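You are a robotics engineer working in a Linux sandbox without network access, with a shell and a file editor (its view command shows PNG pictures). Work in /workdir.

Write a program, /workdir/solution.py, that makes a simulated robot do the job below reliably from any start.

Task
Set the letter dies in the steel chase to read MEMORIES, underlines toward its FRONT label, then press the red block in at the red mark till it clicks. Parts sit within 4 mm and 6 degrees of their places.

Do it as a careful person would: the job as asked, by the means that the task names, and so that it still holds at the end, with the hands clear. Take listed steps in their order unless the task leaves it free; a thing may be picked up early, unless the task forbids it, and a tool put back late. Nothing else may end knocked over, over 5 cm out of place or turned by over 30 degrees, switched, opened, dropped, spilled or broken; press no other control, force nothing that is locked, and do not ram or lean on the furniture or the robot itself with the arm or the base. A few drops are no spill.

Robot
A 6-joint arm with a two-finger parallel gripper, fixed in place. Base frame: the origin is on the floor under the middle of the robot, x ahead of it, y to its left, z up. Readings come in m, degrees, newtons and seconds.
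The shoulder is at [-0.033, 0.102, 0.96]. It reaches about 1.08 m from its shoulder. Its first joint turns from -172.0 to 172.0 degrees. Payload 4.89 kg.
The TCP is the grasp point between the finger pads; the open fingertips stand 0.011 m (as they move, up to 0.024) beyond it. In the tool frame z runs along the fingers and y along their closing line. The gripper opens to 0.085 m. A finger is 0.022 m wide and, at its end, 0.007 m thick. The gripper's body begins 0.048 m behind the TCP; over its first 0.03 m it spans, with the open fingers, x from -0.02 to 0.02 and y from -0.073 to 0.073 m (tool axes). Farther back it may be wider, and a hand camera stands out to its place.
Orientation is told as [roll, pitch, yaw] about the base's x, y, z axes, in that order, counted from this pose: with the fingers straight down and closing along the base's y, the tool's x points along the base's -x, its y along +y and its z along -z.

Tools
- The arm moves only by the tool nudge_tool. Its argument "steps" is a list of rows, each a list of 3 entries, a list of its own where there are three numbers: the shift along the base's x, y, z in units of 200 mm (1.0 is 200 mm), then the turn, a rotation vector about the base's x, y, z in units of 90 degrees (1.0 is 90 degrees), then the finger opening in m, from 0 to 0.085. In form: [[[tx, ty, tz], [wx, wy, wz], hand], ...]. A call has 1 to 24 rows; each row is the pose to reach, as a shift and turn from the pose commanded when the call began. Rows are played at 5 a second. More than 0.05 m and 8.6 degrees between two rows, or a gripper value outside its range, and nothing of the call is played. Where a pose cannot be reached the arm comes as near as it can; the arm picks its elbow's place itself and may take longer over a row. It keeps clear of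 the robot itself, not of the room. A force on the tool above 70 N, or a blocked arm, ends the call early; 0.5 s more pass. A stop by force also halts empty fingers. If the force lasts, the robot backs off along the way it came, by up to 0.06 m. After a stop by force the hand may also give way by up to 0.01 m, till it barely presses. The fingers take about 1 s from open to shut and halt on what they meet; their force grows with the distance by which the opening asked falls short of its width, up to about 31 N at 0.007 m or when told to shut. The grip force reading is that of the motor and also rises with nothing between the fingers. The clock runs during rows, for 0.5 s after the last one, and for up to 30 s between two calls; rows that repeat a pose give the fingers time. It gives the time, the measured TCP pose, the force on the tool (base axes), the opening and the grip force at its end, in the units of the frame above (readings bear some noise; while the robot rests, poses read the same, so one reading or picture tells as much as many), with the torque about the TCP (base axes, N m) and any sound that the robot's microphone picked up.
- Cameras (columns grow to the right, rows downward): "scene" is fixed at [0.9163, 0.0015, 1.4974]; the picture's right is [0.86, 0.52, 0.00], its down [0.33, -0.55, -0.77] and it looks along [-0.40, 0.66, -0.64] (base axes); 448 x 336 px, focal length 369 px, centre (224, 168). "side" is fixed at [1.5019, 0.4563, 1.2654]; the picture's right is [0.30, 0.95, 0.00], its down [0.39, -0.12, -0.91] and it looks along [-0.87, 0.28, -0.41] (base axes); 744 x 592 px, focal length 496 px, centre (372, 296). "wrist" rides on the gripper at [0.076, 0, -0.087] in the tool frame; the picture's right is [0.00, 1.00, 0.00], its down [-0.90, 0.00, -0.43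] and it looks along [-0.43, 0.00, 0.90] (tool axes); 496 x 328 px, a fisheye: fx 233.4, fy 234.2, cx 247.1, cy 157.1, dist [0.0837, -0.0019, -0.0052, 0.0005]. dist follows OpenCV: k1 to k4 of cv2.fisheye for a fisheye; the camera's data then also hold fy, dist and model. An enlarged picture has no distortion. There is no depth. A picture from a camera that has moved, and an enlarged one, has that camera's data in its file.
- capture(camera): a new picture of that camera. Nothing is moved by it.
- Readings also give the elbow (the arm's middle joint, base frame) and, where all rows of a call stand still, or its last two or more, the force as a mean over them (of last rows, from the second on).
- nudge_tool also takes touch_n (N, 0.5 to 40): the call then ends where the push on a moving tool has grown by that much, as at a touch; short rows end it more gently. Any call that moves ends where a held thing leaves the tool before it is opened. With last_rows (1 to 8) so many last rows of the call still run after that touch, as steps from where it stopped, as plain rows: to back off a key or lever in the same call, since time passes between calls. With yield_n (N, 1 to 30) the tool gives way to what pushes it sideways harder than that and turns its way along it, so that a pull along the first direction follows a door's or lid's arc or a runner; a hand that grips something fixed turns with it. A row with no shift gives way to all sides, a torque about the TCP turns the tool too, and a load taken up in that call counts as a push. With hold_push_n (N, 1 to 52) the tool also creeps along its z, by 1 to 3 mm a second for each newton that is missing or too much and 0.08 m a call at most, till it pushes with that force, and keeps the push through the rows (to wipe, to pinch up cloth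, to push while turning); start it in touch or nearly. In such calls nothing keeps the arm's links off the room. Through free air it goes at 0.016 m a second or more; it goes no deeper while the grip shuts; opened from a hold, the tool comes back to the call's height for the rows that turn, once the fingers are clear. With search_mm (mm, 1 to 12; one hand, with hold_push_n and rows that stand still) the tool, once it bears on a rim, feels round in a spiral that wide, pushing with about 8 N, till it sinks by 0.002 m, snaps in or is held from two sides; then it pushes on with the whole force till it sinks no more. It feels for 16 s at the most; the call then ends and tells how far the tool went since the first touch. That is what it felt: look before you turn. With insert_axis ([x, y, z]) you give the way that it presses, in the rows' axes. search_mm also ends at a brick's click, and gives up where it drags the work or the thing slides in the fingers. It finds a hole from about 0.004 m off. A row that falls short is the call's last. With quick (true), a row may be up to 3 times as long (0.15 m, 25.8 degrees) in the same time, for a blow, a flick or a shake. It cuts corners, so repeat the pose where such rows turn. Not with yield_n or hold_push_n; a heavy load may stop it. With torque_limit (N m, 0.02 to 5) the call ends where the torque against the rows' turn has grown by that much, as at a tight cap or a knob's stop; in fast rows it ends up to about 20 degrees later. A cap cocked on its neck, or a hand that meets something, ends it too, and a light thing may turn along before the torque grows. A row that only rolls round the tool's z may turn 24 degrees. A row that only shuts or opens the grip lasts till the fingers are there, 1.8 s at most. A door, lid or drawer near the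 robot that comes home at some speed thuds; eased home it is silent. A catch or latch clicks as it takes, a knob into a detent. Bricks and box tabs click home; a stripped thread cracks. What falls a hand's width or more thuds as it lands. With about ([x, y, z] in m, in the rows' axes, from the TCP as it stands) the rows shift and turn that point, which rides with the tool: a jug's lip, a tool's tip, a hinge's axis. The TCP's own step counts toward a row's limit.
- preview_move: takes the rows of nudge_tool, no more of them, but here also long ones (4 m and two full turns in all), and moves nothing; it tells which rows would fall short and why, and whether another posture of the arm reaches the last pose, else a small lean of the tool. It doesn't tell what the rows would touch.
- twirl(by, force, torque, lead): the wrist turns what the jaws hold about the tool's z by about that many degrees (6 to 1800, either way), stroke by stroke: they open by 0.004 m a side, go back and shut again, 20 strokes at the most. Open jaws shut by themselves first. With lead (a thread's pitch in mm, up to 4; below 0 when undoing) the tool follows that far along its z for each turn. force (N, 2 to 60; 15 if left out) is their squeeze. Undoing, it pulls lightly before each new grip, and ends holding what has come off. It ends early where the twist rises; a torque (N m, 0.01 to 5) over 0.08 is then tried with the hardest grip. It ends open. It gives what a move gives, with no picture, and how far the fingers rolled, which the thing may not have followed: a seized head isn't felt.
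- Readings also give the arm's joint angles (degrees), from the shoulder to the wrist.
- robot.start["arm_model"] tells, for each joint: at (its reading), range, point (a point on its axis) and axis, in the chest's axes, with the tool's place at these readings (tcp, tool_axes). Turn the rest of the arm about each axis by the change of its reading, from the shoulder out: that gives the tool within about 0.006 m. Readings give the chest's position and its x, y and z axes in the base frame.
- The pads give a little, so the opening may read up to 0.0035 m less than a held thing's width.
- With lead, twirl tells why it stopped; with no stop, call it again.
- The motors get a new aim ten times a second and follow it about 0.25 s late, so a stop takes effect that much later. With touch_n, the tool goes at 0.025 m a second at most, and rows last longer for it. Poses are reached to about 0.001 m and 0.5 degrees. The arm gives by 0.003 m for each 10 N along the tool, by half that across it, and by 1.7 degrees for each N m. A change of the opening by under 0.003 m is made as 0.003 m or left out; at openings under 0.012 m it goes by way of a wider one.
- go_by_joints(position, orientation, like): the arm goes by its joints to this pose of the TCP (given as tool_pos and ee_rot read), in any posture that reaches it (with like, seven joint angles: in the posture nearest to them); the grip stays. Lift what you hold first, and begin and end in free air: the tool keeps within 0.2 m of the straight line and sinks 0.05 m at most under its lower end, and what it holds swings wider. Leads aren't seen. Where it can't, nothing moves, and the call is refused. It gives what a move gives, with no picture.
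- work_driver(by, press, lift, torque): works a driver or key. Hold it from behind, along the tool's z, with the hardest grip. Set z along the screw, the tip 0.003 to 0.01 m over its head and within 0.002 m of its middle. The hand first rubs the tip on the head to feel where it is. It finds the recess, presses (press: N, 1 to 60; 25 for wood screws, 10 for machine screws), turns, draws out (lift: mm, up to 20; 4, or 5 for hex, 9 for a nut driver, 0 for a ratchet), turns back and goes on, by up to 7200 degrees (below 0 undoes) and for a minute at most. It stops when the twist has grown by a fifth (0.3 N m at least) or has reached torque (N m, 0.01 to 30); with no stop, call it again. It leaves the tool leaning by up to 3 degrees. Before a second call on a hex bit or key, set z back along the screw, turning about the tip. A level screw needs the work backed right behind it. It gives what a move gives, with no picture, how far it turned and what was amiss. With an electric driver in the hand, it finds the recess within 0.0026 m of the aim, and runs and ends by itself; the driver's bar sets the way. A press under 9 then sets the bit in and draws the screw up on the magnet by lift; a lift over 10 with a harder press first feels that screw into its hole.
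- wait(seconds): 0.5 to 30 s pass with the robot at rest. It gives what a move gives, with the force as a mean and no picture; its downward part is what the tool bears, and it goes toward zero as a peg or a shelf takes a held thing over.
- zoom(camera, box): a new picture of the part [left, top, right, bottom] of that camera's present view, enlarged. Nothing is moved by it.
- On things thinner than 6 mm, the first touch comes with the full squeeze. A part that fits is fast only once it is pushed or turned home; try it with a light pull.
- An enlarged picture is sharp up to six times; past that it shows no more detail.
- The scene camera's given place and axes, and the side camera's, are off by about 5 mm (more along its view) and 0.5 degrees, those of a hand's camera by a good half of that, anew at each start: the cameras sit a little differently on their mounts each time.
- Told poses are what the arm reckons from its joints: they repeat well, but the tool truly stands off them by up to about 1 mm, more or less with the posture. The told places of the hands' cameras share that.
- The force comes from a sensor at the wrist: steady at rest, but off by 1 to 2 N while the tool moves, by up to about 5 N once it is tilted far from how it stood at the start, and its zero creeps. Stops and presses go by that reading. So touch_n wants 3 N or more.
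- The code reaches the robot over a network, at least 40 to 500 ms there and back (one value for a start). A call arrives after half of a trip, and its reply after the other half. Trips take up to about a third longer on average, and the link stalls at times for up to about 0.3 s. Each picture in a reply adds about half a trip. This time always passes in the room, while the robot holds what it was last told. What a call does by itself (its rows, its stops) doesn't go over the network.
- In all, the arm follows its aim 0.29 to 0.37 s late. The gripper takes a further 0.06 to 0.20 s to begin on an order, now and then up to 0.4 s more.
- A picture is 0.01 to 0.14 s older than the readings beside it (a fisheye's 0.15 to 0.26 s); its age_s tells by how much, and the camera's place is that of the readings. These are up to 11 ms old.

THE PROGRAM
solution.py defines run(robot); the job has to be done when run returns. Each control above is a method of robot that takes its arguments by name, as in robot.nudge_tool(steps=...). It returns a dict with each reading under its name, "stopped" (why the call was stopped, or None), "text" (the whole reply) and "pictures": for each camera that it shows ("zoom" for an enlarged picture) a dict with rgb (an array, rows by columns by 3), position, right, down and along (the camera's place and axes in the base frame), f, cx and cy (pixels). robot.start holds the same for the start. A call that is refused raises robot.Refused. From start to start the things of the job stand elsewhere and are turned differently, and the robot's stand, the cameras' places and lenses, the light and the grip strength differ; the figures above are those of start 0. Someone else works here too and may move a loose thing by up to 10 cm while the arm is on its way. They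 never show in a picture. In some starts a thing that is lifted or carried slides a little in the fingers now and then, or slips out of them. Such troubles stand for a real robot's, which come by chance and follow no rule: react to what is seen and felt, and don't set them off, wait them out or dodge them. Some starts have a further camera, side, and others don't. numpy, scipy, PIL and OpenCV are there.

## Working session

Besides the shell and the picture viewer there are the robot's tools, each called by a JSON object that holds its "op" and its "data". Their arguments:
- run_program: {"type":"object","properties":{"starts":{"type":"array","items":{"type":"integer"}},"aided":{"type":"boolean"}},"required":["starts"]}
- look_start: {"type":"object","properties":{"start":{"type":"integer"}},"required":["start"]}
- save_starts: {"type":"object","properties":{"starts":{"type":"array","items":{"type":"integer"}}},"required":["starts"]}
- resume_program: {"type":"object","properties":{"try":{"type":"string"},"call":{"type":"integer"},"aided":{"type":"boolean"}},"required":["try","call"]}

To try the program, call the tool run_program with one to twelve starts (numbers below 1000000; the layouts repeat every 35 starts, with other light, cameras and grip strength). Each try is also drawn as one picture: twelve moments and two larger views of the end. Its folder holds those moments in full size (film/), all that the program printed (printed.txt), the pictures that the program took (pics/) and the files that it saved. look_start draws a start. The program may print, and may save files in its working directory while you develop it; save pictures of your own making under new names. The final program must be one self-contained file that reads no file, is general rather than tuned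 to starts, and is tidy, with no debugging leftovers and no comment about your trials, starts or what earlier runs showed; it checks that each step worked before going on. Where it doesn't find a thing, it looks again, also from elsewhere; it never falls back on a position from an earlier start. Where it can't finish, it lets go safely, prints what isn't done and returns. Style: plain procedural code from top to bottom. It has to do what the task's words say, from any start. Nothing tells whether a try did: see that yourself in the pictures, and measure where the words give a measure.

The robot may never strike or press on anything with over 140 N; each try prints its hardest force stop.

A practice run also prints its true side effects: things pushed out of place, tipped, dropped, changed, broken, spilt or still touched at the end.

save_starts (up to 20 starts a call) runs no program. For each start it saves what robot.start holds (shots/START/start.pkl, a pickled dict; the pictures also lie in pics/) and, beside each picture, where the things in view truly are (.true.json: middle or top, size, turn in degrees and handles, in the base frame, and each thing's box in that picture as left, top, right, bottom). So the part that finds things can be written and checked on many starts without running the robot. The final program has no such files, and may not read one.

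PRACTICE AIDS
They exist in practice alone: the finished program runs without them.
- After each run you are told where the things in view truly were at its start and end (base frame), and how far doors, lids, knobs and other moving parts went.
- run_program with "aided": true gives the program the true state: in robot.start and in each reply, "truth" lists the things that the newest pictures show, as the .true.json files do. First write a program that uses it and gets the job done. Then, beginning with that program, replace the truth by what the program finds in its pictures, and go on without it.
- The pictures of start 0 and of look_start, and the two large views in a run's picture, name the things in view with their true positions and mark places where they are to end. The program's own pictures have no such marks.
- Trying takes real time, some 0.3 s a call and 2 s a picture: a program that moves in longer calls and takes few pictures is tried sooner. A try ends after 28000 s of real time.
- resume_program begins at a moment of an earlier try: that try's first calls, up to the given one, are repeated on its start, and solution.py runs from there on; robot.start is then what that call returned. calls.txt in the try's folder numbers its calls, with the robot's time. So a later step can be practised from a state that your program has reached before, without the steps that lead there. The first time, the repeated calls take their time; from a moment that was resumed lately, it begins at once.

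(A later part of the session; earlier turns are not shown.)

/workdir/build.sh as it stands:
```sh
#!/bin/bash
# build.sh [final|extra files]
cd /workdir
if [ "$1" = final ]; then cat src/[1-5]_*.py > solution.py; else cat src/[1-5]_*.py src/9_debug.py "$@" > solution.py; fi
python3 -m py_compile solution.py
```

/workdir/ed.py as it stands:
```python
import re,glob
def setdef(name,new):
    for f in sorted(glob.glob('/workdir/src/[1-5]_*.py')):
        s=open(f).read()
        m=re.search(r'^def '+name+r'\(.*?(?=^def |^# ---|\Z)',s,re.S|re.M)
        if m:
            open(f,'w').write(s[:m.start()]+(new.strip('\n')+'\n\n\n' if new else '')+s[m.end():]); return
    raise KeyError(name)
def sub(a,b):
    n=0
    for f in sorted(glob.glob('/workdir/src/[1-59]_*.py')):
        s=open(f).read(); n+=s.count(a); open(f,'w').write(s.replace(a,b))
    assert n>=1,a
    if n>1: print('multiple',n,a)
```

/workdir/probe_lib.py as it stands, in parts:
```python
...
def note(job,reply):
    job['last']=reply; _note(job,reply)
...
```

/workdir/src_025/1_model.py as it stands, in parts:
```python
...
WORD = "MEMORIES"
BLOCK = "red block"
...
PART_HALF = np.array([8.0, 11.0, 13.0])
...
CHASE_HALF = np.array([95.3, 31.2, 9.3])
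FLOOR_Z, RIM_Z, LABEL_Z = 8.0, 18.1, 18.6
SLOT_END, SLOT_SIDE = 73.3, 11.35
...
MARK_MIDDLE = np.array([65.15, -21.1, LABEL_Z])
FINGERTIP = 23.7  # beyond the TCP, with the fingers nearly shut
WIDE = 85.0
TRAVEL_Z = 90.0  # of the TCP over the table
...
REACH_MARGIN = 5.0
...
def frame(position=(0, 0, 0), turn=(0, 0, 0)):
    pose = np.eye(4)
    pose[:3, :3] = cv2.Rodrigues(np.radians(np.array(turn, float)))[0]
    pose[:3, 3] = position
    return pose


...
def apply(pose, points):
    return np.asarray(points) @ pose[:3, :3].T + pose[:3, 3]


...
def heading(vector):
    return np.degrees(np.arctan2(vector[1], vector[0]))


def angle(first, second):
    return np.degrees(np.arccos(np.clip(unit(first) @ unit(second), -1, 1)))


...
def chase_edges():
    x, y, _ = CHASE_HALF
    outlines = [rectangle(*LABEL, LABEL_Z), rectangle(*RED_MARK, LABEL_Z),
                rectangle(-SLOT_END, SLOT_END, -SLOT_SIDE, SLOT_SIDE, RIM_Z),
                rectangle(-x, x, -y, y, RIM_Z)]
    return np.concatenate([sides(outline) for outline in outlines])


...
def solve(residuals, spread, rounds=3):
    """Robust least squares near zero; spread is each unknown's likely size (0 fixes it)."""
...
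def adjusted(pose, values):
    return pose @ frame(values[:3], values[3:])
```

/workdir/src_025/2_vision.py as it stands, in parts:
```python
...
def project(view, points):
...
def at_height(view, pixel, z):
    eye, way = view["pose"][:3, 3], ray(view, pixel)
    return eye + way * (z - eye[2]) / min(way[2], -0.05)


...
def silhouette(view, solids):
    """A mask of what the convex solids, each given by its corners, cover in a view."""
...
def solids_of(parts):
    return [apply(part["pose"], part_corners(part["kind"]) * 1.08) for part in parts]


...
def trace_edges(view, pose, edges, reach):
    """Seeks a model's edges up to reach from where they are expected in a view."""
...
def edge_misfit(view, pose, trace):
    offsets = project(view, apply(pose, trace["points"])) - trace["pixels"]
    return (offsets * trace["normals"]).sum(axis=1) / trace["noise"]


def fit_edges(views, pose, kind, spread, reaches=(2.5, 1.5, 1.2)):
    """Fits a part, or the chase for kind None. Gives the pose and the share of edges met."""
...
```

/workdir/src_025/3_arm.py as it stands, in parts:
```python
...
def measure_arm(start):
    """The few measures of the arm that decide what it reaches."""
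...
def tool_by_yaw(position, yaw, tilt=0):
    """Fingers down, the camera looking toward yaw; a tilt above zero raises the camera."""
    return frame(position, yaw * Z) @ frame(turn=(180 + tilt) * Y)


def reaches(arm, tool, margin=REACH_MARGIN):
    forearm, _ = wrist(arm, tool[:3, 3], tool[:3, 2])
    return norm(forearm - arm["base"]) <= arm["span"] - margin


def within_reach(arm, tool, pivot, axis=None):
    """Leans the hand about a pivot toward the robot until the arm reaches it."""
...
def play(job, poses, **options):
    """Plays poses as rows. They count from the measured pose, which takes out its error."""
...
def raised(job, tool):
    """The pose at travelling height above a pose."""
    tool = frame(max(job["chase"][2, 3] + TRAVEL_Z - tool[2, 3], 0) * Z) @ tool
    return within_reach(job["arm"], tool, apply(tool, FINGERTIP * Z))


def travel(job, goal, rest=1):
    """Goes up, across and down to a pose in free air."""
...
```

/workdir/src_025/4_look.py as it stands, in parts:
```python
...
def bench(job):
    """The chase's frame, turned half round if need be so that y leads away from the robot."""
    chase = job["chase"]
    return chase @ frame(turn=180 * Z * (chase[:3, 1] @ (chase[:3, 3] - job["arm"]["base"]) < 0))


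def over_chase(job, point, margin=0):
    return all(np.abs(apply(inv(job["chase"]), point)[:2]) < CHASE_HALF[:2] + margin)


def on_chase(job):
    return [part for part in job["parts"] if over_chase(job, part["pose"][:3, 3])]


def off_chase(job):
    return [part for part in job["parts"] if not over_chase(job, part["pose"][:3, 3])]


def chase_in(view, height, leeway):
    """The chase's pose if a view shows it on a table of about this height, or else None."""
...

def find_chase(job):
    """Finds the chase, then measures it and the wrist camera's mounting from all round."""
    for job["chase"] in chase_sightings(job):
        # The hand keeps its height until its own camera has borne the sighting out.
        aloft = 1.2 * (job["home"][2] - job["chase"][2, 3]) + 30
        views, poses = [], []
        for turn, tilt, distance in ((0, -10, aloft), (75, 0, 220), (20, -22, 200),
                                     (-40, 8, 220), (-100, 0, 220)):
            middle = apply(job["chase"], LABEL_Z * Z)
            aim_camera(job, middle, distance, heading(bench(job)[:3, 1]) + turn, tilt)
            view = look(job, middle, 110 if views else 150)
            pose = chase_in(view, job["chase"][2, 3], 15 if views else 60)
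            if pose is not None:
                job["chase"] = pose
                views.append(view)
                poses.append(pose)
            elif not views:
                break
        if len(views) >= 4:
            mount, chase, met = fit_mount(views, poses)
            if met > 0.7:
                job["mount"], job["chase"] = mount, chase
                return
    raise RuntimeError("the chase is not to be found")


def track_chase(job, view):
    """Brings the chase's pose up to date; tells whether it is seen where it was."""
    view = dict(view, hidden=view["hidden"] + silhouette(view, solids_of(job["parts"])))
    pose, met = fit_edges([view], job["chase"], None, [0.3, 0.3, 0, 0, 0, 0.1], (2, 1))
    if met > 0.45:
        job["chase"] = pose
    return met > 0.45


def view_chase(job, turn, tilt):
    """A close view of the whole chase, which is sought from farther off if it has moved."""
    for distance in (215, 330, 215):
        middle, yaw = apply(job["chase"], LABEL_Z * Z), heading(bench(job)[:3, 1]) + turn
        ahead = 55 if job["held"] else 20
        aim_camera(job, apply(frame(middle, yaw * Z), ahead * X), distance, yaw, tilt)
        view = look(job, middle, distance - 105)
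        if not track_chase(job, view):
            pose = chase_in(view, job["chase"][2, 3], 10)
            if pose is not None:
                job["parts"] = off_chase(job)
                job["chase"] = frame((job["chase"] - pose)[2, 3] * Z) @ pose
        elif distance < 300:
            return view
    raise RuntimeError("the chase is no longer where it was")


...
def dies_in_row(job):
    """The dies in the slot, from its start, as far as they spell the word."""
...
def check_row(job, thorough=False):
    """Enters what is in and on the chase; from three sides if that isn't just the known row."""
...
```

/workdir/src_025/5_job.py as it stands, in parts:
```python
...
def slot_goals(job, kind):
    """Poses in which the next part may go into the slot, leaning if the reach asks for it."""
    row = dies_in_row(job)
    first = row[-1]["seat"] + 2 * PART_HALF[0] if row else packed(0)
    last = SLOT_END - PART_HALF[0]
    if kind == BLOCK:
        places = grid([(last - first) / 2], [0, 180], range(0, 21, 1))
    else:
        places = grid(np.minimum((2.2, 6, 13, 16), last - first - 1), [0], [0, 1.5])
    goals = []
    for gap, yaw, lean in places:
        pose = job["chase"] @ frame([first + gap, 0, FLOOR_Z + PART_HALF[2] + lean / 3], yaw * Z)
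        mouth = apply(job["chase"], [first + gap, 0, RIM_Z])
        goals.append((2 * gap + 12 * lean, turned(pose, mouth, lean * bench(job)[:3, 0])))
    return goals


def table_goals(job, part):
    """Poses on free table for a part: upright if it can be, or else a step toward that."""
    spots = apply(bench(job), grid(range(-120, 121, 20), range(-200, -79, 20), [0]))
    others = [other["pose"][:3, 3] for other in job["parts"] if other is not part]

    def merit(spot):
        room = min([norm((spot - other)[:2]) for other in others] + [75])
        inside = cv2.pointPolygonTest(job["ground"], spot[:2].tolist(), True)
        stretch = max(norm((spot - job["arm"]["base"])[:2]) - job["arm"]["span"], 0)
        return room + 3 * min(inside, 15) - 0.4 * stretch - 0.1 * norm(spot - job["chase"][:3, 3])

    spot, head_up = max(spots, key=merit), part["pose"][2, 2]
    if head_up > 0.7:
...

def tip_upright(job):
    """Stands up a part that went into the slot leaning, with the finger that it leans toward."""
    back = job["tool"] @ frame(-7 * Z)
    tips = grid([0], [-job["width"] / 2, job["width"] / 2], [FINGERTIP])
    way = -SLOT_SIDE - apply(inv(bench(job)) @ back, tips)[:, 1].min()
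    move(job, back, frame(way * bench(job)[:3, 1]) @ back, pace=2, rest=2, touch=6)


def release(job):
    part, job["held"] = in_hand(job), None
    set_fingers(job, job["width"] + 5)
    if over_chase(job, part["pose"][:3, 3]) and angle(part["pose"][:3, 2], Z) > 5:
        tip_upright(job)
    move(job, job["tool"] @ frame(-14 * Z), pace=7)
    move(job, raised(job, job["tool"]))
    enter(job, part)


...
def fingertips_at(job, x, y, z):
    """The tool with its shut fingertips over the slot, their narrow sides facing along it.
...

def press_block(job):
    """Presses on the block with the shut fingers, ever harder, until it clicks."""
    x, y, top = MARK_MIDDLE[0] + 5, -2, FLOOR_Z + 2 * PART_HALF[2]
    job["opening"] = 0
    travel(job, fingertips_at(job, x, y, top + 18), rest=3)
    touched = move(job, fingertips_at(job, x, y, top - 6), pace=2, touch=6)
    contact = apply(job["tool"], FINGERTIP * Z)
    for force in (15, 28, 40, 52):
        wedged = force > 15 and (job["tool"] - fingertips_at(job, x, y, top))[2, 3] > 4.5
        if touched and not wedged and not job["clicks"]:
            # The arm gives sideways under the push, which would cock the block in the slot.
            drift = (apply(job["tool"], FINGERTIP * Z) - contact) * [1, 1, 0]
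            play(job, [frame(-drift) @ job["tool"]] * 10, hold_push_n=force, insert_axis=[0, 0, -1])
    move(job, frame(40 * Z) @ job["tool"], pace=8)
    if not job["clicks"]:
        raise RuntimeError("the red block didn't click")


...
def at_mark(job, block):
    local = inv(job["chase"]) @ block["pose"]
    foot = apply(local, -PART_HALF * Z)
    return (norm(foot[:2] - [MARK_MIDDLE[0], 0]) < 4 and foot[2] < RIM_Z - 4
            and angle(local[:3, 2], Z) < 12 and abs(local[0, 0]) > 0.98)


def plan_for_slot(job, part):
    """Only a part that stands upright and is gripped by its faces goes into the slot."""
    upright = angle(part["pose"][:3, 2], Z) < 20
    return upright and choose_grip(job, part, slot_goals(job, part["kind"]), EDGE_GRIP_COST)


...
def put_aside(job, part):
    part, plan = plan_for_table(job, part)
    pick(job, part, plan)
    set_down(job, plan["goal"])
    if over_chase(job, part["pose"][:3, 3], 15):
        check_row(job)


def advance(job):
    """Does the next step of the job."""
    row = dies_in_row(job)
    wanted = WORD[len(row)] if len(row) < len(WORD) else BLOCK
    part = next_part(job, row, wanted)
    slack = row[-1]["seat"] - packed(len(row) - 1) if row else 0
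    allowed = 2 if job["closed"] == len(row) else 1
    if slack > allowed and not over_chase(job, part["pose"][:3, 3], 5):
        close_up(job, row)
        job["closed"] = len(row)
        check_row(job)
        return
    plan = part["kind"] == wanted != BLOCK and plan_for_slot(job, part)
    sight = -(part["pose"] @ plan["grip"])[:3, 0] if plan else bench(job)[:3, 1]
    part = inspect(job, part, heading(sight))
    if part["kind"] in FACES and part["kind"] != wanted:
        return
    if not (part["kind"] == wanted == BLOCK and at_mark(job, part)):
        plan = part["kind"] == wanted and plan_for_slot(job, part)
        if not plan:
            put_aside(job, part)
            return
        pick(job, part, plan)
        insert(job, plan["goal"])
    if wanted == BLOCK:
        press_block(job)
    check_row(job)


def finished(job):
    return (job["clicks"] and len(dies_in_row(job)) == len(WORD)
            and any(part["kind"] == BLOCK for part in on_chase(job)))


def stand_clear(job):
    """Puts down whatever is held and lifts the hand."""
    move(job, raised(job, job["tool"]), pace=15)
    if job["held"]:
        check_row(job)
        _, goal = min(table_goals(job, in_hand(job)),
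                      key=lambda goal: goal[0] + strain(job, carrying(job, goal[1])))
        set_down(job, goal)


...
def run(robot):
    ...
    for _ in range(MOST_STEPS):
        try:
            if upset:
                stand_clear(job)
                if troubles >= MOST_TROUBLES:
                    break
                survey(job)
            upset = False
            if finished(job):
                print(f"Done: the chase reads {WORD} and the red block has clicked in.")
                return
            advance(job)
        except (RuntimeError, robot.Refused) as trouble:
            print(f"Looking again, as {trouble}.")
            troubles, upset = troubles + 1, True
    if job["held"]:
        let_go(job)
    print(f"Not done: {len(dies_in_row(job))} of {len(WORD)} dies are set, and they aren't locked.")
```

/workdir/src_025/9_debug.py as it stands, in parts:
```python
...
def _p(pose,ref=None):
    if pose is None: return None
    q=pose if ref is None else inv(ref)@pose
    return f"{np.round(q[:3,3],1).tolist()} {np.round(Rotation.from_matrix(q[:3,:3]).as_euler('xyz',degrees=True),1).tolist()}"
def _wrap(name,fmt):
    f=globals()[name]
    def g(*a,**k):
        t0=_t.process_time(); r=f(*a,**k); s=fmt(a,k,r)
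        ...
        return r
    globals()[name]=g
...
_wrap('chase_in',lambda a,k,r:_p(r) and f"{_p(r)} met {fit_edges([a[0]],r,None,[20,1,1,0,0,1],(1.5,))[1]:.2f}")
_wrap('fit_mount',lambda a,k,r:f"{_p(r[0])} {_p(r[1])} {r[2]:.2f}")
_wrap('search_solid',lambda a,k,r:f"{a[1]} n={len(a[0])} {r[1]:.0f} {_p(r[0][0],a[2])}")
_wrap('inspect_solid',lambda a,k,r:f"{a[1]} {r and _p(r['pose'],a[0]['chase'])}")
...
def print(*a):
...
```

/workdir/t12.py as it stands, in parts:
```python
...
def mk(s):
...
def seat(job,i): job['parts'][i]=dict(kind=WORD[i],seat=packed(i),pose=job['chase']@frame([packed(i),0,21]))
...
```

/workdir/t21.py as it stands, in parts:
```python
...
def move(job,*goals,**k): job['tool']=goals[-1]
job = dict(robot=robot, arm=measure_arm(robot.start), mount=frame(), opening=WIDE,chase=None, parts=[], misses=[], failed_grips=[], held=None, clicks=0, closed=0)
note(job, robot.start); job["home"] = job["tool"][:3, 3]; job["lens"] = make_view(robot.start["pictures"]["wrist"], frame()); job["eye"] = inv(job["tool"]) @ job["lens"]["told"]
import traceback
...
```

```bash
cd /workdir && python - <<'E'
from ed import *
setdef('tip_upright','')
sub('''    if over_chase(job, part["pose"][:3, 3]) and angle(part["pose"][:3, 2], Z) > 5:
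        tip_upright(job)
''','')
sub('[0, 180], range(0, 21, 1))','[0, 180], range(6))')
sub('"""Poses in which the next part may go into the slot, leaning if the reach asks for it."""',
    '"""Poses in which the next part may go into the slot, with no more lean than its play."""')
setdef('fit_mount','''
def fit_mount(views, chases, guess, height_leeway):
    """Finds how the wrist camera sits from several views and the chase's pose in each."""
    traces = [trace_edges(view, pose, chase_edges(), 0.8) for view, pose in zip(views, chases)]

    def misfit(values):
        mount, chase = adjusted(frame(), values[:6]), adjusted(guess, values[6:])
        return np.concatenate([edge_misfit(dict(view, pose=view["told"] @ mount), chase, trace)
                               for view, trace in zip(views, traces)])

    values = solve(misfit, [3, 3, 3, 0.3, 0.3, 0.3, 10, 10, height_leeway, 0, 0, 2], rounds=25)
    met = np.mean(np.abs(misfit(values)) < 2.5)
    return adjusted(frame(), values[:6]), adjusted(guess, values[6:]), met
''')
sub('''            mount, chase, met = fit_mount(views, poses)
            if met > 0.7:
                job["mount"], job["chase"] = mount, chase
                return
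''','''            _, job["chase"], met = fit_mount(views, poses, poses[0], 10)
            if met > 0.7 and feel_chase(job):
                job["mount"], job["chase"], _ = fit_mount(views, poses, job["chase"], 0)
                return
''')
sub('def find_chase(job):','''def feel_chase(job):
    """Corrects the chase's height by a light touch on its nearer end; tells whether it is there."""
    x = min((-87, 87), key=lambda x: norm(apply(job["chase"], x * X) - job["arm"]["base"]))
    job["opening"] = 0
    for _ in range(3):
        travel(job, fingertips_at(job, x, -7, RIM_Z + 22), rest=3)
        touched = move(job, fingertips_at(job, x, -7, RIM_Z - 14), pace=2, touch=5)
        error = (job["tool"] - fingertips_at(job, x, -7, RIM_Z))[2, 3]
        move(job, raised(job, job["tool"]), pace=15)
        if touched and abs(error) < 9:
            job["chase"] = frame(error * Z) @ job["chase"]
            return True
    return False


def find_chase(job):''')
setdef('track_chase','''
def relocate_chase(job, pose):
    """Enters a new pose for the chase and, with it, for all that is on it."""
    for part in on_chase(job):
        part["pose"] = pose @ inv(job["chase"]) @ part["pose"]
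    job["chase"] = pose


def track_chase(job, view):
    """Brings the chase's pose up to date; tells whether it is seen where it was."""
    view = dict(view, hidden=view["hidden"] + silhouette(view, solids_of(job["parts"])))
    pose, met = fit_edges([view], job["chase"], None, [0.3, 0.3, 0, 0, 0, 0.1], (2, 1))
    if met > 0.45:
        relocate_chase(job, pose)
    return met > 0.45


def refind_chase(job, view):
    """Seeks the chase anywhere on the table in a view."""
    pose = chase_in(view, job["chase"][2, 3], 10)
    if pose is not None:
        pose[:3, 3] = at_height(view, project(view, pose[:3, 3]), job["chase"][2, 3])
        relocate_chase(job, pose)
''')
sub('''            pose = chase_in(view, job["chase"][2, 3], 10)
            if pose is not None:
                job["parts"] = off_chase(job)
                job["chase"] = frame((job["chase"] - pose)[2, 3] * Z) @ pose
''','''            refind_chase(job, view)
''')
sub('def table_goals(job, part):','''def way_to_draw(job):
    """How far the filled chase has to come toward the robot for the block to go in upright."""
    tool = tool_by_yaw(apply(job["chase"], [SLOT_END, 0, TRAVEL_Z]), 0)
    way = next(way for way in itertools.count(0, 5)
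               if reaches(job["arm"], frame(-way * bench(job)[:3, 1]) @ tool) or way > 150)
    return way if way > 25 and len(dies_in_row(job)) == len(WORD) else 0


def table_goals(job, part):''')
sub('''range(-200, -79, 20), [0]))
''','''range(-200, -79, 20), [0]))
    spots -= way_to_draw(job) * bench(job)[:3, 1]
''')
sub('def press_block(job):','''def slide_chase(job, goal):
    """Slides the chase toward the robot or away, with the open fingers against a long wall."""
    along, away = (goal @ inv(job["chase"]) @ bench(job))[:3, :2].T
    way = (goal - job["chase"])[:3, 3] @ away
    outward, farthest = -np.sign(way) * away, max(way + 2, 10) * away
    edge = job["chase"][:3, 3] + CHASE_HALF[1] * outward + RIM_Z * Z + farthest
    upright = tool_by_yaw(edge + 11 * outward + 8 * Z, heading(away))
    tool = frame(-farthest) @ within_reach(job["arm"], upright, edge, along)
    start = frame(10 * outward) @ tool
    job["opening"] = 60
    travel(job, start @ frame(-35 * Z), rest=2)
    if move(job, start, pace=5, touch=5) and (job["tool"] - start)[2, 3] > 2:
        raise RuntimeError("the fingers met something beside the chase")
    blocked = move(job, frame(way * away - 2 * outward) @ tool, pace=3, touch=30)
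    pushed = max((tool - job["tool"])[:3, 3] @ outward, 0)
    relocate_chase(job, frame(-pushed * outward) @ job["chase"])
    move(job, frame(10 * outward) @ job["tool"], pace=3, rest=1)
    move(job, job["tool"] @ frame(-35 * Z), pace=12)
    refind_chase(job, view_chase(job, 0, 0))
    if blocked:
        raise RuntimeError("the chase doesn't slide")
    check_row(job)


def press_block(job):''')
sub('''    if over_chase(job, part["pose"][:3, 3], 15):
        check_row(job)
''','''    check_row(job)


def draw_chase_near(job, part):
    """Draws the chase toward the robot, once the last loose part is out of its way."""
    way = way_to_draw(job)
    x, y, _ = apply(inv(bench(job)), part["pose"][:3, 3])
    if abs(x) < CHASE_HALF[0] + 25 and -way - 72 < y < 100:
        put_aside(job, part)
        return
    if job["drawn_from"] is None:
        job["drawn_from"] = job["chase"]
    slide_chase(job, frame(-way * bench(job)[:3, 1]) @ job["chase"])
''')
sub('''        return
    if not (part["kind"] == wanted == BLOCK and at_mark(job, part)):
        plan =''','''        return
    if not (part["kind"] == wanted == BLOCK and at_mark(job, part)):
        if way_to_draw(job):
            draw_chase_near(job, part)
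            return
        plan =''')
sub('def finished(job):','def locked(job):')
sub('def stand_clear(job):','''def out_of_place(job):
    """Whether the chase was drawn near and isn't back yet."""
    return (job["drawn_from"] is not None
            and abs(apply(inv(job["drawn_from"]), job["chase"][:3, 3])[1]) > 3)


def stand_clear(job):''')
sub('''            if finished(job):
                print(f"Done: the chase reads {WORD} and the red block has clicked in.")
                return
            advance(job)
''','''            if not locked(job):
                advance(job)
            elif out_of_place(job):
                slide_chase(job, job["drawn_from"])
            else:
                print(f"Done: the chase reads {WORD} and the red block has clicked in.")
                return
''')
sub('''    print(f"Not done: {len(dies_in_row(job))} of {len(WORD)} dies are set, and they aren't locked.")''',
'''    print(f"Not done: {len(dies_in_row(job))} of {len(WORD)} dies are set.")
    if not locked(job):
        print("The red block isn't pressed in.")
    if out_of_place(job):
        print("The chase isn't back in its place.")''')
sub('''opening=WIDE,
               chase=None, parts=[], misses=[], failed_grips=[], held=None, clicks=0, closed=0)''','''opening=WIDE, held=None,
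               chase=None, drawn_from=None, parts=[], misses=[], failed_grips=[],
               clicks=0, closed=0)''')
s=open('src/9_debug.py').read()
s=s.replace("_wrap('search_solid'","_wrap('feel_chase',lambda a,k,r:f\"{r} {_p(a[0]['chase'])}\")\n_wrap('slide_chase',lambda a,k,r:f\"goal {_p(a[1])} now {_p(a[0]['chase'])}\")\n_wrap('search_solid'",1)
open('src/9_debug.py','w').write(s)
E
./build.sh; cat > t20.py <<'E'
exec(open('t12.py').read().split("if __name__")[0])
for s in (1,3,4,11,13,14,19,21,25,33):
    job=mk(s)
    for i in range(8): seat(job,i)
    b=job['parts'][8]; b['pose']=frame([*b['pose'][:2,3],773],heading(job['chase'][:3,0])*Z)
    w=way_to_draw(job); relocate_chase(job,frame(-w*bench(job)[:3,1])@job['chase'])
    p=plan_for_slot(job,b)
    print(s,w,np.round(apply(inv(bench(job)),b['pose'][:3,3])[:2]),p and (round(angle(p['goal'][:3,2],Z)),round(angle((p['goal']@p['grip'])[:3,2],-Z)),float(p['width'])))
E
python t20.py
```

```text
1 0 [  47. -101.] (0, 5, 22.0)
3 0 [  84. -151.] (0, 10, 22.0)
4 0 [197.   1.] (0, 0, 22.0)
11 55 [188.  11.] (0, 0, 22.0)
13 45 [134. -68.] (0, 0, 22.0)
14 80 [ 80. -73.] (0, 0, 22.0)
19 30 [183. -44.] (0, 0, 22.0)
21 0 [170.  57.] (0, 0, 22.0)
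25 30 [156. -11.] (0, 5, 22.0)
33 0 [207. -27.] None
```

```bash
cd /workdir && python - <<'E'
from ed import *
setdef('way_to_draw','''
def way_to_draw(job):
    """How far the filled chase has to come toward the robot for the block to go in upright."""
    place = apply(job["chase"], [MARK_MIDDLE[0], 0, RIM_Z + PART_HALF[2] + FINGERTIP])
    for way in range(0, 150, 5):
        if reaches(job["arm"], tool_by_yaw(place - way * bench(job)[:3, 1], 0), REACH_MARGIN + 2):
            break
    return way if way > 20 and len(dies_in_row(job)) == len(WORD) else 0
''')
E
python t20.py; cat > h_far.py <<'E'

# HARNESS: only finds the chase, twice
def _run(robot):
    for k in range(2):
        job = dict(robot=robot, arm=measure_arm(robot.start), mount=frame(), opening=WIDE, held=None,chase=None, parts=[], clicks=0)
        note(job, robot.start)
E
rm h_far.py; ./build.sh
```

```text
1 0 [  47. -101.] (0, 5, 22.0)
3 0 [  84. -151.] (0, 10, 22.0)
4 0 [197.   1.] (0, 0, 22.0)
11 50 [188.   6.] (0, 0, 22.0)
13 35 [134. -78.] (0, 0, 22.0)
14 75 [ 80. -78.] (0, 0, 22.0)
19 25 [183. -49.] (0, 0, 22.0)
21 0 [170.  57.] (0, 0, 22.0)
25 25 [156. -16.] (0, 5, 22.0)
33 0 [207. -27.] None
```

{"op": "resume_program", "data": {"try": "025_start2044", "call": 239, "aided": false}}

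```text
start 2044: the program ran to its end; ended at 722 s after 118 calls; force stops 0; side effects: none; picture: runs/028_start2044/film.png
truly, at the start (base frame, m): steel chase middle [0.786, 0.649, 0.769], turned -48.0 degrees; letter die middle [0.771, 0.44, 0.773], turned -47.0 degrees; letter die middle [0.743, 0.584, 0.773], turned -103.0 degrees; letter die middle [0.658, 0.606, 0.773], turned -46.0 degrees; letter die middle [0.692, 0.652, 0.773], turned 79.0 degrees; letter die middle [0.561, 0.612, 0.773], turned 115.0 degrees; letter die middle [0.651, 0.48, 0.773], turned -135.0 degrees; letter die middle [0.628, 0.541, 0.773], turned 56.0 degrees; letter die middle [0.579, 0.663, 0.773], turned 4.0 degrees; locking block middle [0.726, 0.487, 0.768], turned 71.0 degrees
truly, at the end (base frame, m): steel chase middle [0.788, 0.651, 0.769], turned -48.0 degrees; letter die middle [0.766, 0.675, 0.781], turned -48.0 degrees; letter die middle [0.755, 0.687, 0.781], turned -48.0 degrees; letter die middle [0.745, 0.699, 0.781], turned -48.0 degrees; letter die middle [0.777, 0.663, 0.781], turned -48.0 degrees; letter die middle [0.788, 0.651, 0.781], turned -48.0 degrees; letter die middle [0.798, 0.639, 0.781], turned -48.0 degrees; letter die middle [0.809, 0.627, 0.781], turned -48.0 degrees; letter die middle [0.819, 0.615, 0.781], turned -48.0 degrees; locking block middle [0.831, 0.602, 0.781], turned 132.0 degrees; card tag middle [1.016, 0.808, 0.761], turned -52.0 degrees; card tag middle [0.971, 0.87, 0.761], turned -46.0 degrees; card tag middle [1.067, 0.753, 0.761], turned -47.0 degrees; tulle piece middle [0.904, 0.965, 0.763], its own corners [[0.834, 0.977, 0.76], [0.909, 0.9, 0.76], [0.972, 0.952, 0.76], [0.898, 1.03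, 0.76]], 100% lying open; window frame middle [0.62, 0.967, 0.761], turned -53.0 degrees; window backing middle [0.703, 1.036, 0.761], turned -48.0 degrees
truly, parts that move: album cover turns from 0 (shut) to 255 (open) degrees: 24.8 at the start, 24.8 to 24.8 on the way, 24.8 at the end; striped album page turns from 0 (shut) to 255 (open) degrees: 9.3 at the start, 9.3 to 9.3 on the way, 9.3 at the end; flowered album page turns from 0 (shut) to 255 (open) degrees: 9.6 at the start, 9.6 to 9.6 on the way, 9.6 at the end
80    TEXT 80 heard: snap
114 Done: the chase reads MEMORIES and the red block has clicked in.
```

```bash
cd /workdir; grep -v -E "spot_chase|search_solid|chase_in|fit_edges" runs/028_start2044/log.txt | sed 's/ cpu.*//' | cut -c1-200
```

```text
[14 501.0s] fit_mount [-0.3, -1.2, -2.8] [0.3, 0.3, 0.3] [785.9, 649.2, 759.2] [0.0, 0.0, -48.2] 0.94
[16 507.9s] play {'touch_n': 5} stop=True tool [87.4, -6.5, 43.0] [16.5, 0.1, 0.1] F [0.4, 0.7, 0.9]
[17 509.4s] feel_chase True [785.9, 649.2, 759.3] [0.0, 0.0, -48.2]
[17 509.4s] fit_mount [-0.3, -1.1, -2.9] [0.3, 0.3, 0.3] [785.9, 649.2, 759.3] [0.0, 0.0, -48.2] 0.94
[23 521.6s] check_row [('E', '[30.9, -0.2, 21.0] [0.0, 0.0, 0.1]'), ('S', '[46.9, -0.0, 21.0] [0.0, 0.0, 0.1]')] row 8
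[25 529.4s] survey [('red block', [689.0, 491.0], 0)]
[31 538.3s] inspect_solid red block [53.5, -176.9, 8.0] [58.0, 90.0, 0.0]
[33 546.6s] play {'touch_n': 5} stop=False tool [0.4, 46.5, 31.2] [0.0, -30.8, 90.2] F [0.5, -0.6, 0.6]
[34 551.3s] play {'touch_n': 30} stop=False tool [-0.6, -8.7, 37.4] [0.0, -32.1, 90.0] F [0.5, 15.5, 8.8]
[35 554.0s] play {'touch_n': 30} stop=False tool [0.4, -36.9, 37.0] [-0.6, -32.0, 90.3] F [-0.3, 26.4, 17.9]
[41 561.1s] check_row [('E', '[31.0, 0.3, 21.0] [0.0, 0.0, -0.1]'), ('S', '[47.0, 0.3, 21.0] [0.0, 0.0, -0.1]')] row 8
[41 561.1s] slide_chase goal [730.1, 599.3, 759.3] [0.0, 0.0, -48.2] now [729.3, 598.9, 759.3] [0.0, 0.0, -48.0]
[47 570.0s] inspect_solid red block [53.6, -101.5, 8.0] [121.8, -90.0, 0.0]
[47 570.0s] choose_grip red block [689.7, 491.2, 767.3] [73.8, -90.0, 0.0] -> grip [21.0, 0.0, 12.1] [0.0, 60.0, 0.0] w22.0 o34.0 goal [40.0, -80.0, 13.0] [0.0, 0.0, -42.0]
[49 579.9s] play {'touch_n': 5} stop=False tool [60.1, -112.1, 28.5] [-0.1, -29.9, 121.7] F [0.4, -0.2, 0.5]
[50 581.2s] set_fingers 22.1
[53 587.8s] measure_held [0.7, 0.1, -23.9] [0.0, -60.0, 0.0]
[54 592.2s] play {'touch_n': 5} stop=True tool [54.7, -94.1, 26.4] [-0.4, 60.0, -42.2] F [0.3, -1.0, 1.6] part [39.6, -80.5, 13.9] [-0.2, 0.0, -41.8]
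[59 600.3s] check_row [('E', '[31.0, 0.4, 21.0] [0.0, 0.0, 0.1]'), ('S', '[47.1, 0.4, 21.0] [0.0, 0.0, -0.2]')] row 8
[65 608.6s] inspect_solid red block [39.4, -80.9, 13.0] [0.0, 0.0, 137.3]
[65 608.6s] choose_grip red block [695.8, 515.3, 772.3] [0.0, 0.0, 89.3] -> grip [4.5, 0.0, 24.2] [0.0, -0.0, 0.0] w22.0 o34.0 goal [64.2, 0.0, 21.0] [0.0, 0.0, 0.0]
[67 618.4s] play {'touch_n': 5} stop=False tool [36.6, -78.3, 37.0] [-0.2, -0.3, 137.4] F [0.3, -0.3, 0.4]
[68 619.9s] set_fingers 22.1
[71 625.8s] measure_held [-3.9, 0.2, -26.3] [-0.0, -0.1, -0.0]
[72 628.3s] play {'touch_n': 5} stop=False tool [68.5, -0.1, 60.5] [0.1, 0.3, -0.1] F [0.5, -0.7, 0.0] part [64.5, 0.2, 34.2] [0.1, 0.2, -0.1]
[73 631.0s] play {'touch_n': 9} stop=True tool [68.2, -0.3, 49.0] [0.0, -0.2, -0.1] F [1.6, -0.3, 1.7] part [64.4, -0.1, 22.7] [-0.0, -0.3, -0.1]
[78 639.3s] play {'touch_n': 6} stop=True tool [70.2, 4.5, 59.8] [4.0, 0.2, 0.3] F [0.5, -0.7, 1.9]
[79 642.0s] play {'hold_push_n': 15, 'insert_axis': [0, 0, -1]} stop=False tool [70.4, 4.8, 59.4] [4.4, 0.2, 0.3] F [0.5, -0.5, 13.6]
   TEXT 80 heard: snap
[80 644.7s] play {'hold_push_n': 28, 'insert_axis': [0, 0, -1]} stop=False tool [70.8, 4.6, 58.2] [4.6, 0.2, 0.3] F [-0.6, -4.0, 28.0]
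[87 659.1s] check_row [('S', '[47.1, 0.4, 21.0] [0.0, 0.0, -0.0]'), ('red block', '[64.1, -0.4, 23.5] [-172.6, 83.3, 105.7]')] row 8
[89 670.0s] play {'touch_n': 5} stop=False tool [-0.0, -53.1, 24.8] [0.0, -6.0, 89.7] F [-0.2, 0.6, 0.6]
[90 674.7s] play {'touch_n': 30} stop=False tool [-0.4, 2.5, 26.4] [0.1, -5.6, 90.0] F [-0.1, -10.8, 3.7]
[91 677.5s] play {'touch_n': 30} stop=False tool [0.6, 34.8, 25.1] [-0.1, -5.9, 89.2] F [0.3, -14.7, 5.7]
[101 692.9s] check_row [('S', '[47.1, -0.5, 21.0] [0.0, 0.0, -0.1]'), ('red block', '[62.5, 0.5, 24.1] [-154.5, -87.0, -26.0]')] row 8
[101 692.9s] slide_chase goal [786.1, 649.3, 759.3] [0.0, 0.0, -48.2] now [788.9, 651.7, 759.3] [0.0, 0.0, -48.5]
[103 704.0s] play {'touch_n': 5} stop=False tool [-0.5, 46.2, 31.0] [0.0, -31.8, 90.1] F [1.3, 0.0, 0.5]
[104 705.9s] play {'touch_n': 30} stop=False tool [-0.3, 34.2, 32.6] [-0.1, -32.9, 90.1] F [-0.1, 15.3, 1.7]
[114 721.5s] check_row [('S', '[47.1, -0.5, 21.0] [0.0, 0.0, -0.1]'), ('red block', '[62.5, 0.5, 23.8] [19.8, -85.7, -19.3]')] row 8
[114 721.5s] slide_chase goal [786.1, 649.3, 759.3] [0.0, 0.0, -48.2] now [788.6, 650.6, 759.3] [0.0, 0.0, -48.3]
Done: the chase reads MEMORIES and the red block has clicked in.
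```

```bash
cd /workdir && python - <<'E'
from ed import *
setdef('slide_chase','''
def fingers_on_wall(job, middle, outward):
    """The tool with its open fingers against a long wall of a chase that has this middle."""
    away = outward * np.sign(outward @ bench(job)[:3, 1])
    edge = middle + CHASE_HALF[1] * outward + RIM_Z * Z
    tool = tool_by_yaw(edge + 12 * outward + 5 * Z, heading(away))
    return within_reach(job["arm"], tool, edge, np.cross(away, Z))


def slide_chase(job, goal):
    """Slides the chase toward the robot or away from it; two fingers keep it from turning."""
    outward = goal[:3, 1] * np.sign((job["chase"] - goal)[:3, 3] @ goal[:3, 1])
    start = fingers_on_wall(job, job["chase"][:3, 3] + 8 * outward, outward)
    job["opening"] = 60
    travel(job, start @ frame(-38 * Z), rest=2)
    if move(job, start, pace=5, touch=5) and (job["tool"] - start)[2, 3] > 3:
        raise RuntimeError("the fingers met something beside the chase")
    blocked = move(job, fingers_on_wall(job, goal[:3, 3], outward), pace=3, touch=35)
    move(job, frame(10 * outward) @ job["tool"], pace=3, rest=1)
    move(job, job["tool"] @ frame(-38 * Z), pace=12)
    if not blocked:
        relocate_chase(job, goal)
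    refind_chase(job, view_chase(job, 0, 0))
    if blocked:
        raise RuntimeError("the chase doesn't slide")
    check_row(job)
''')
E
./build.sh; python -c "print([s%35 for s in (2461,2499,2533,2574,2615,2636)])"
```

```text
[11, 14, 13, 19, 25, 11]
```

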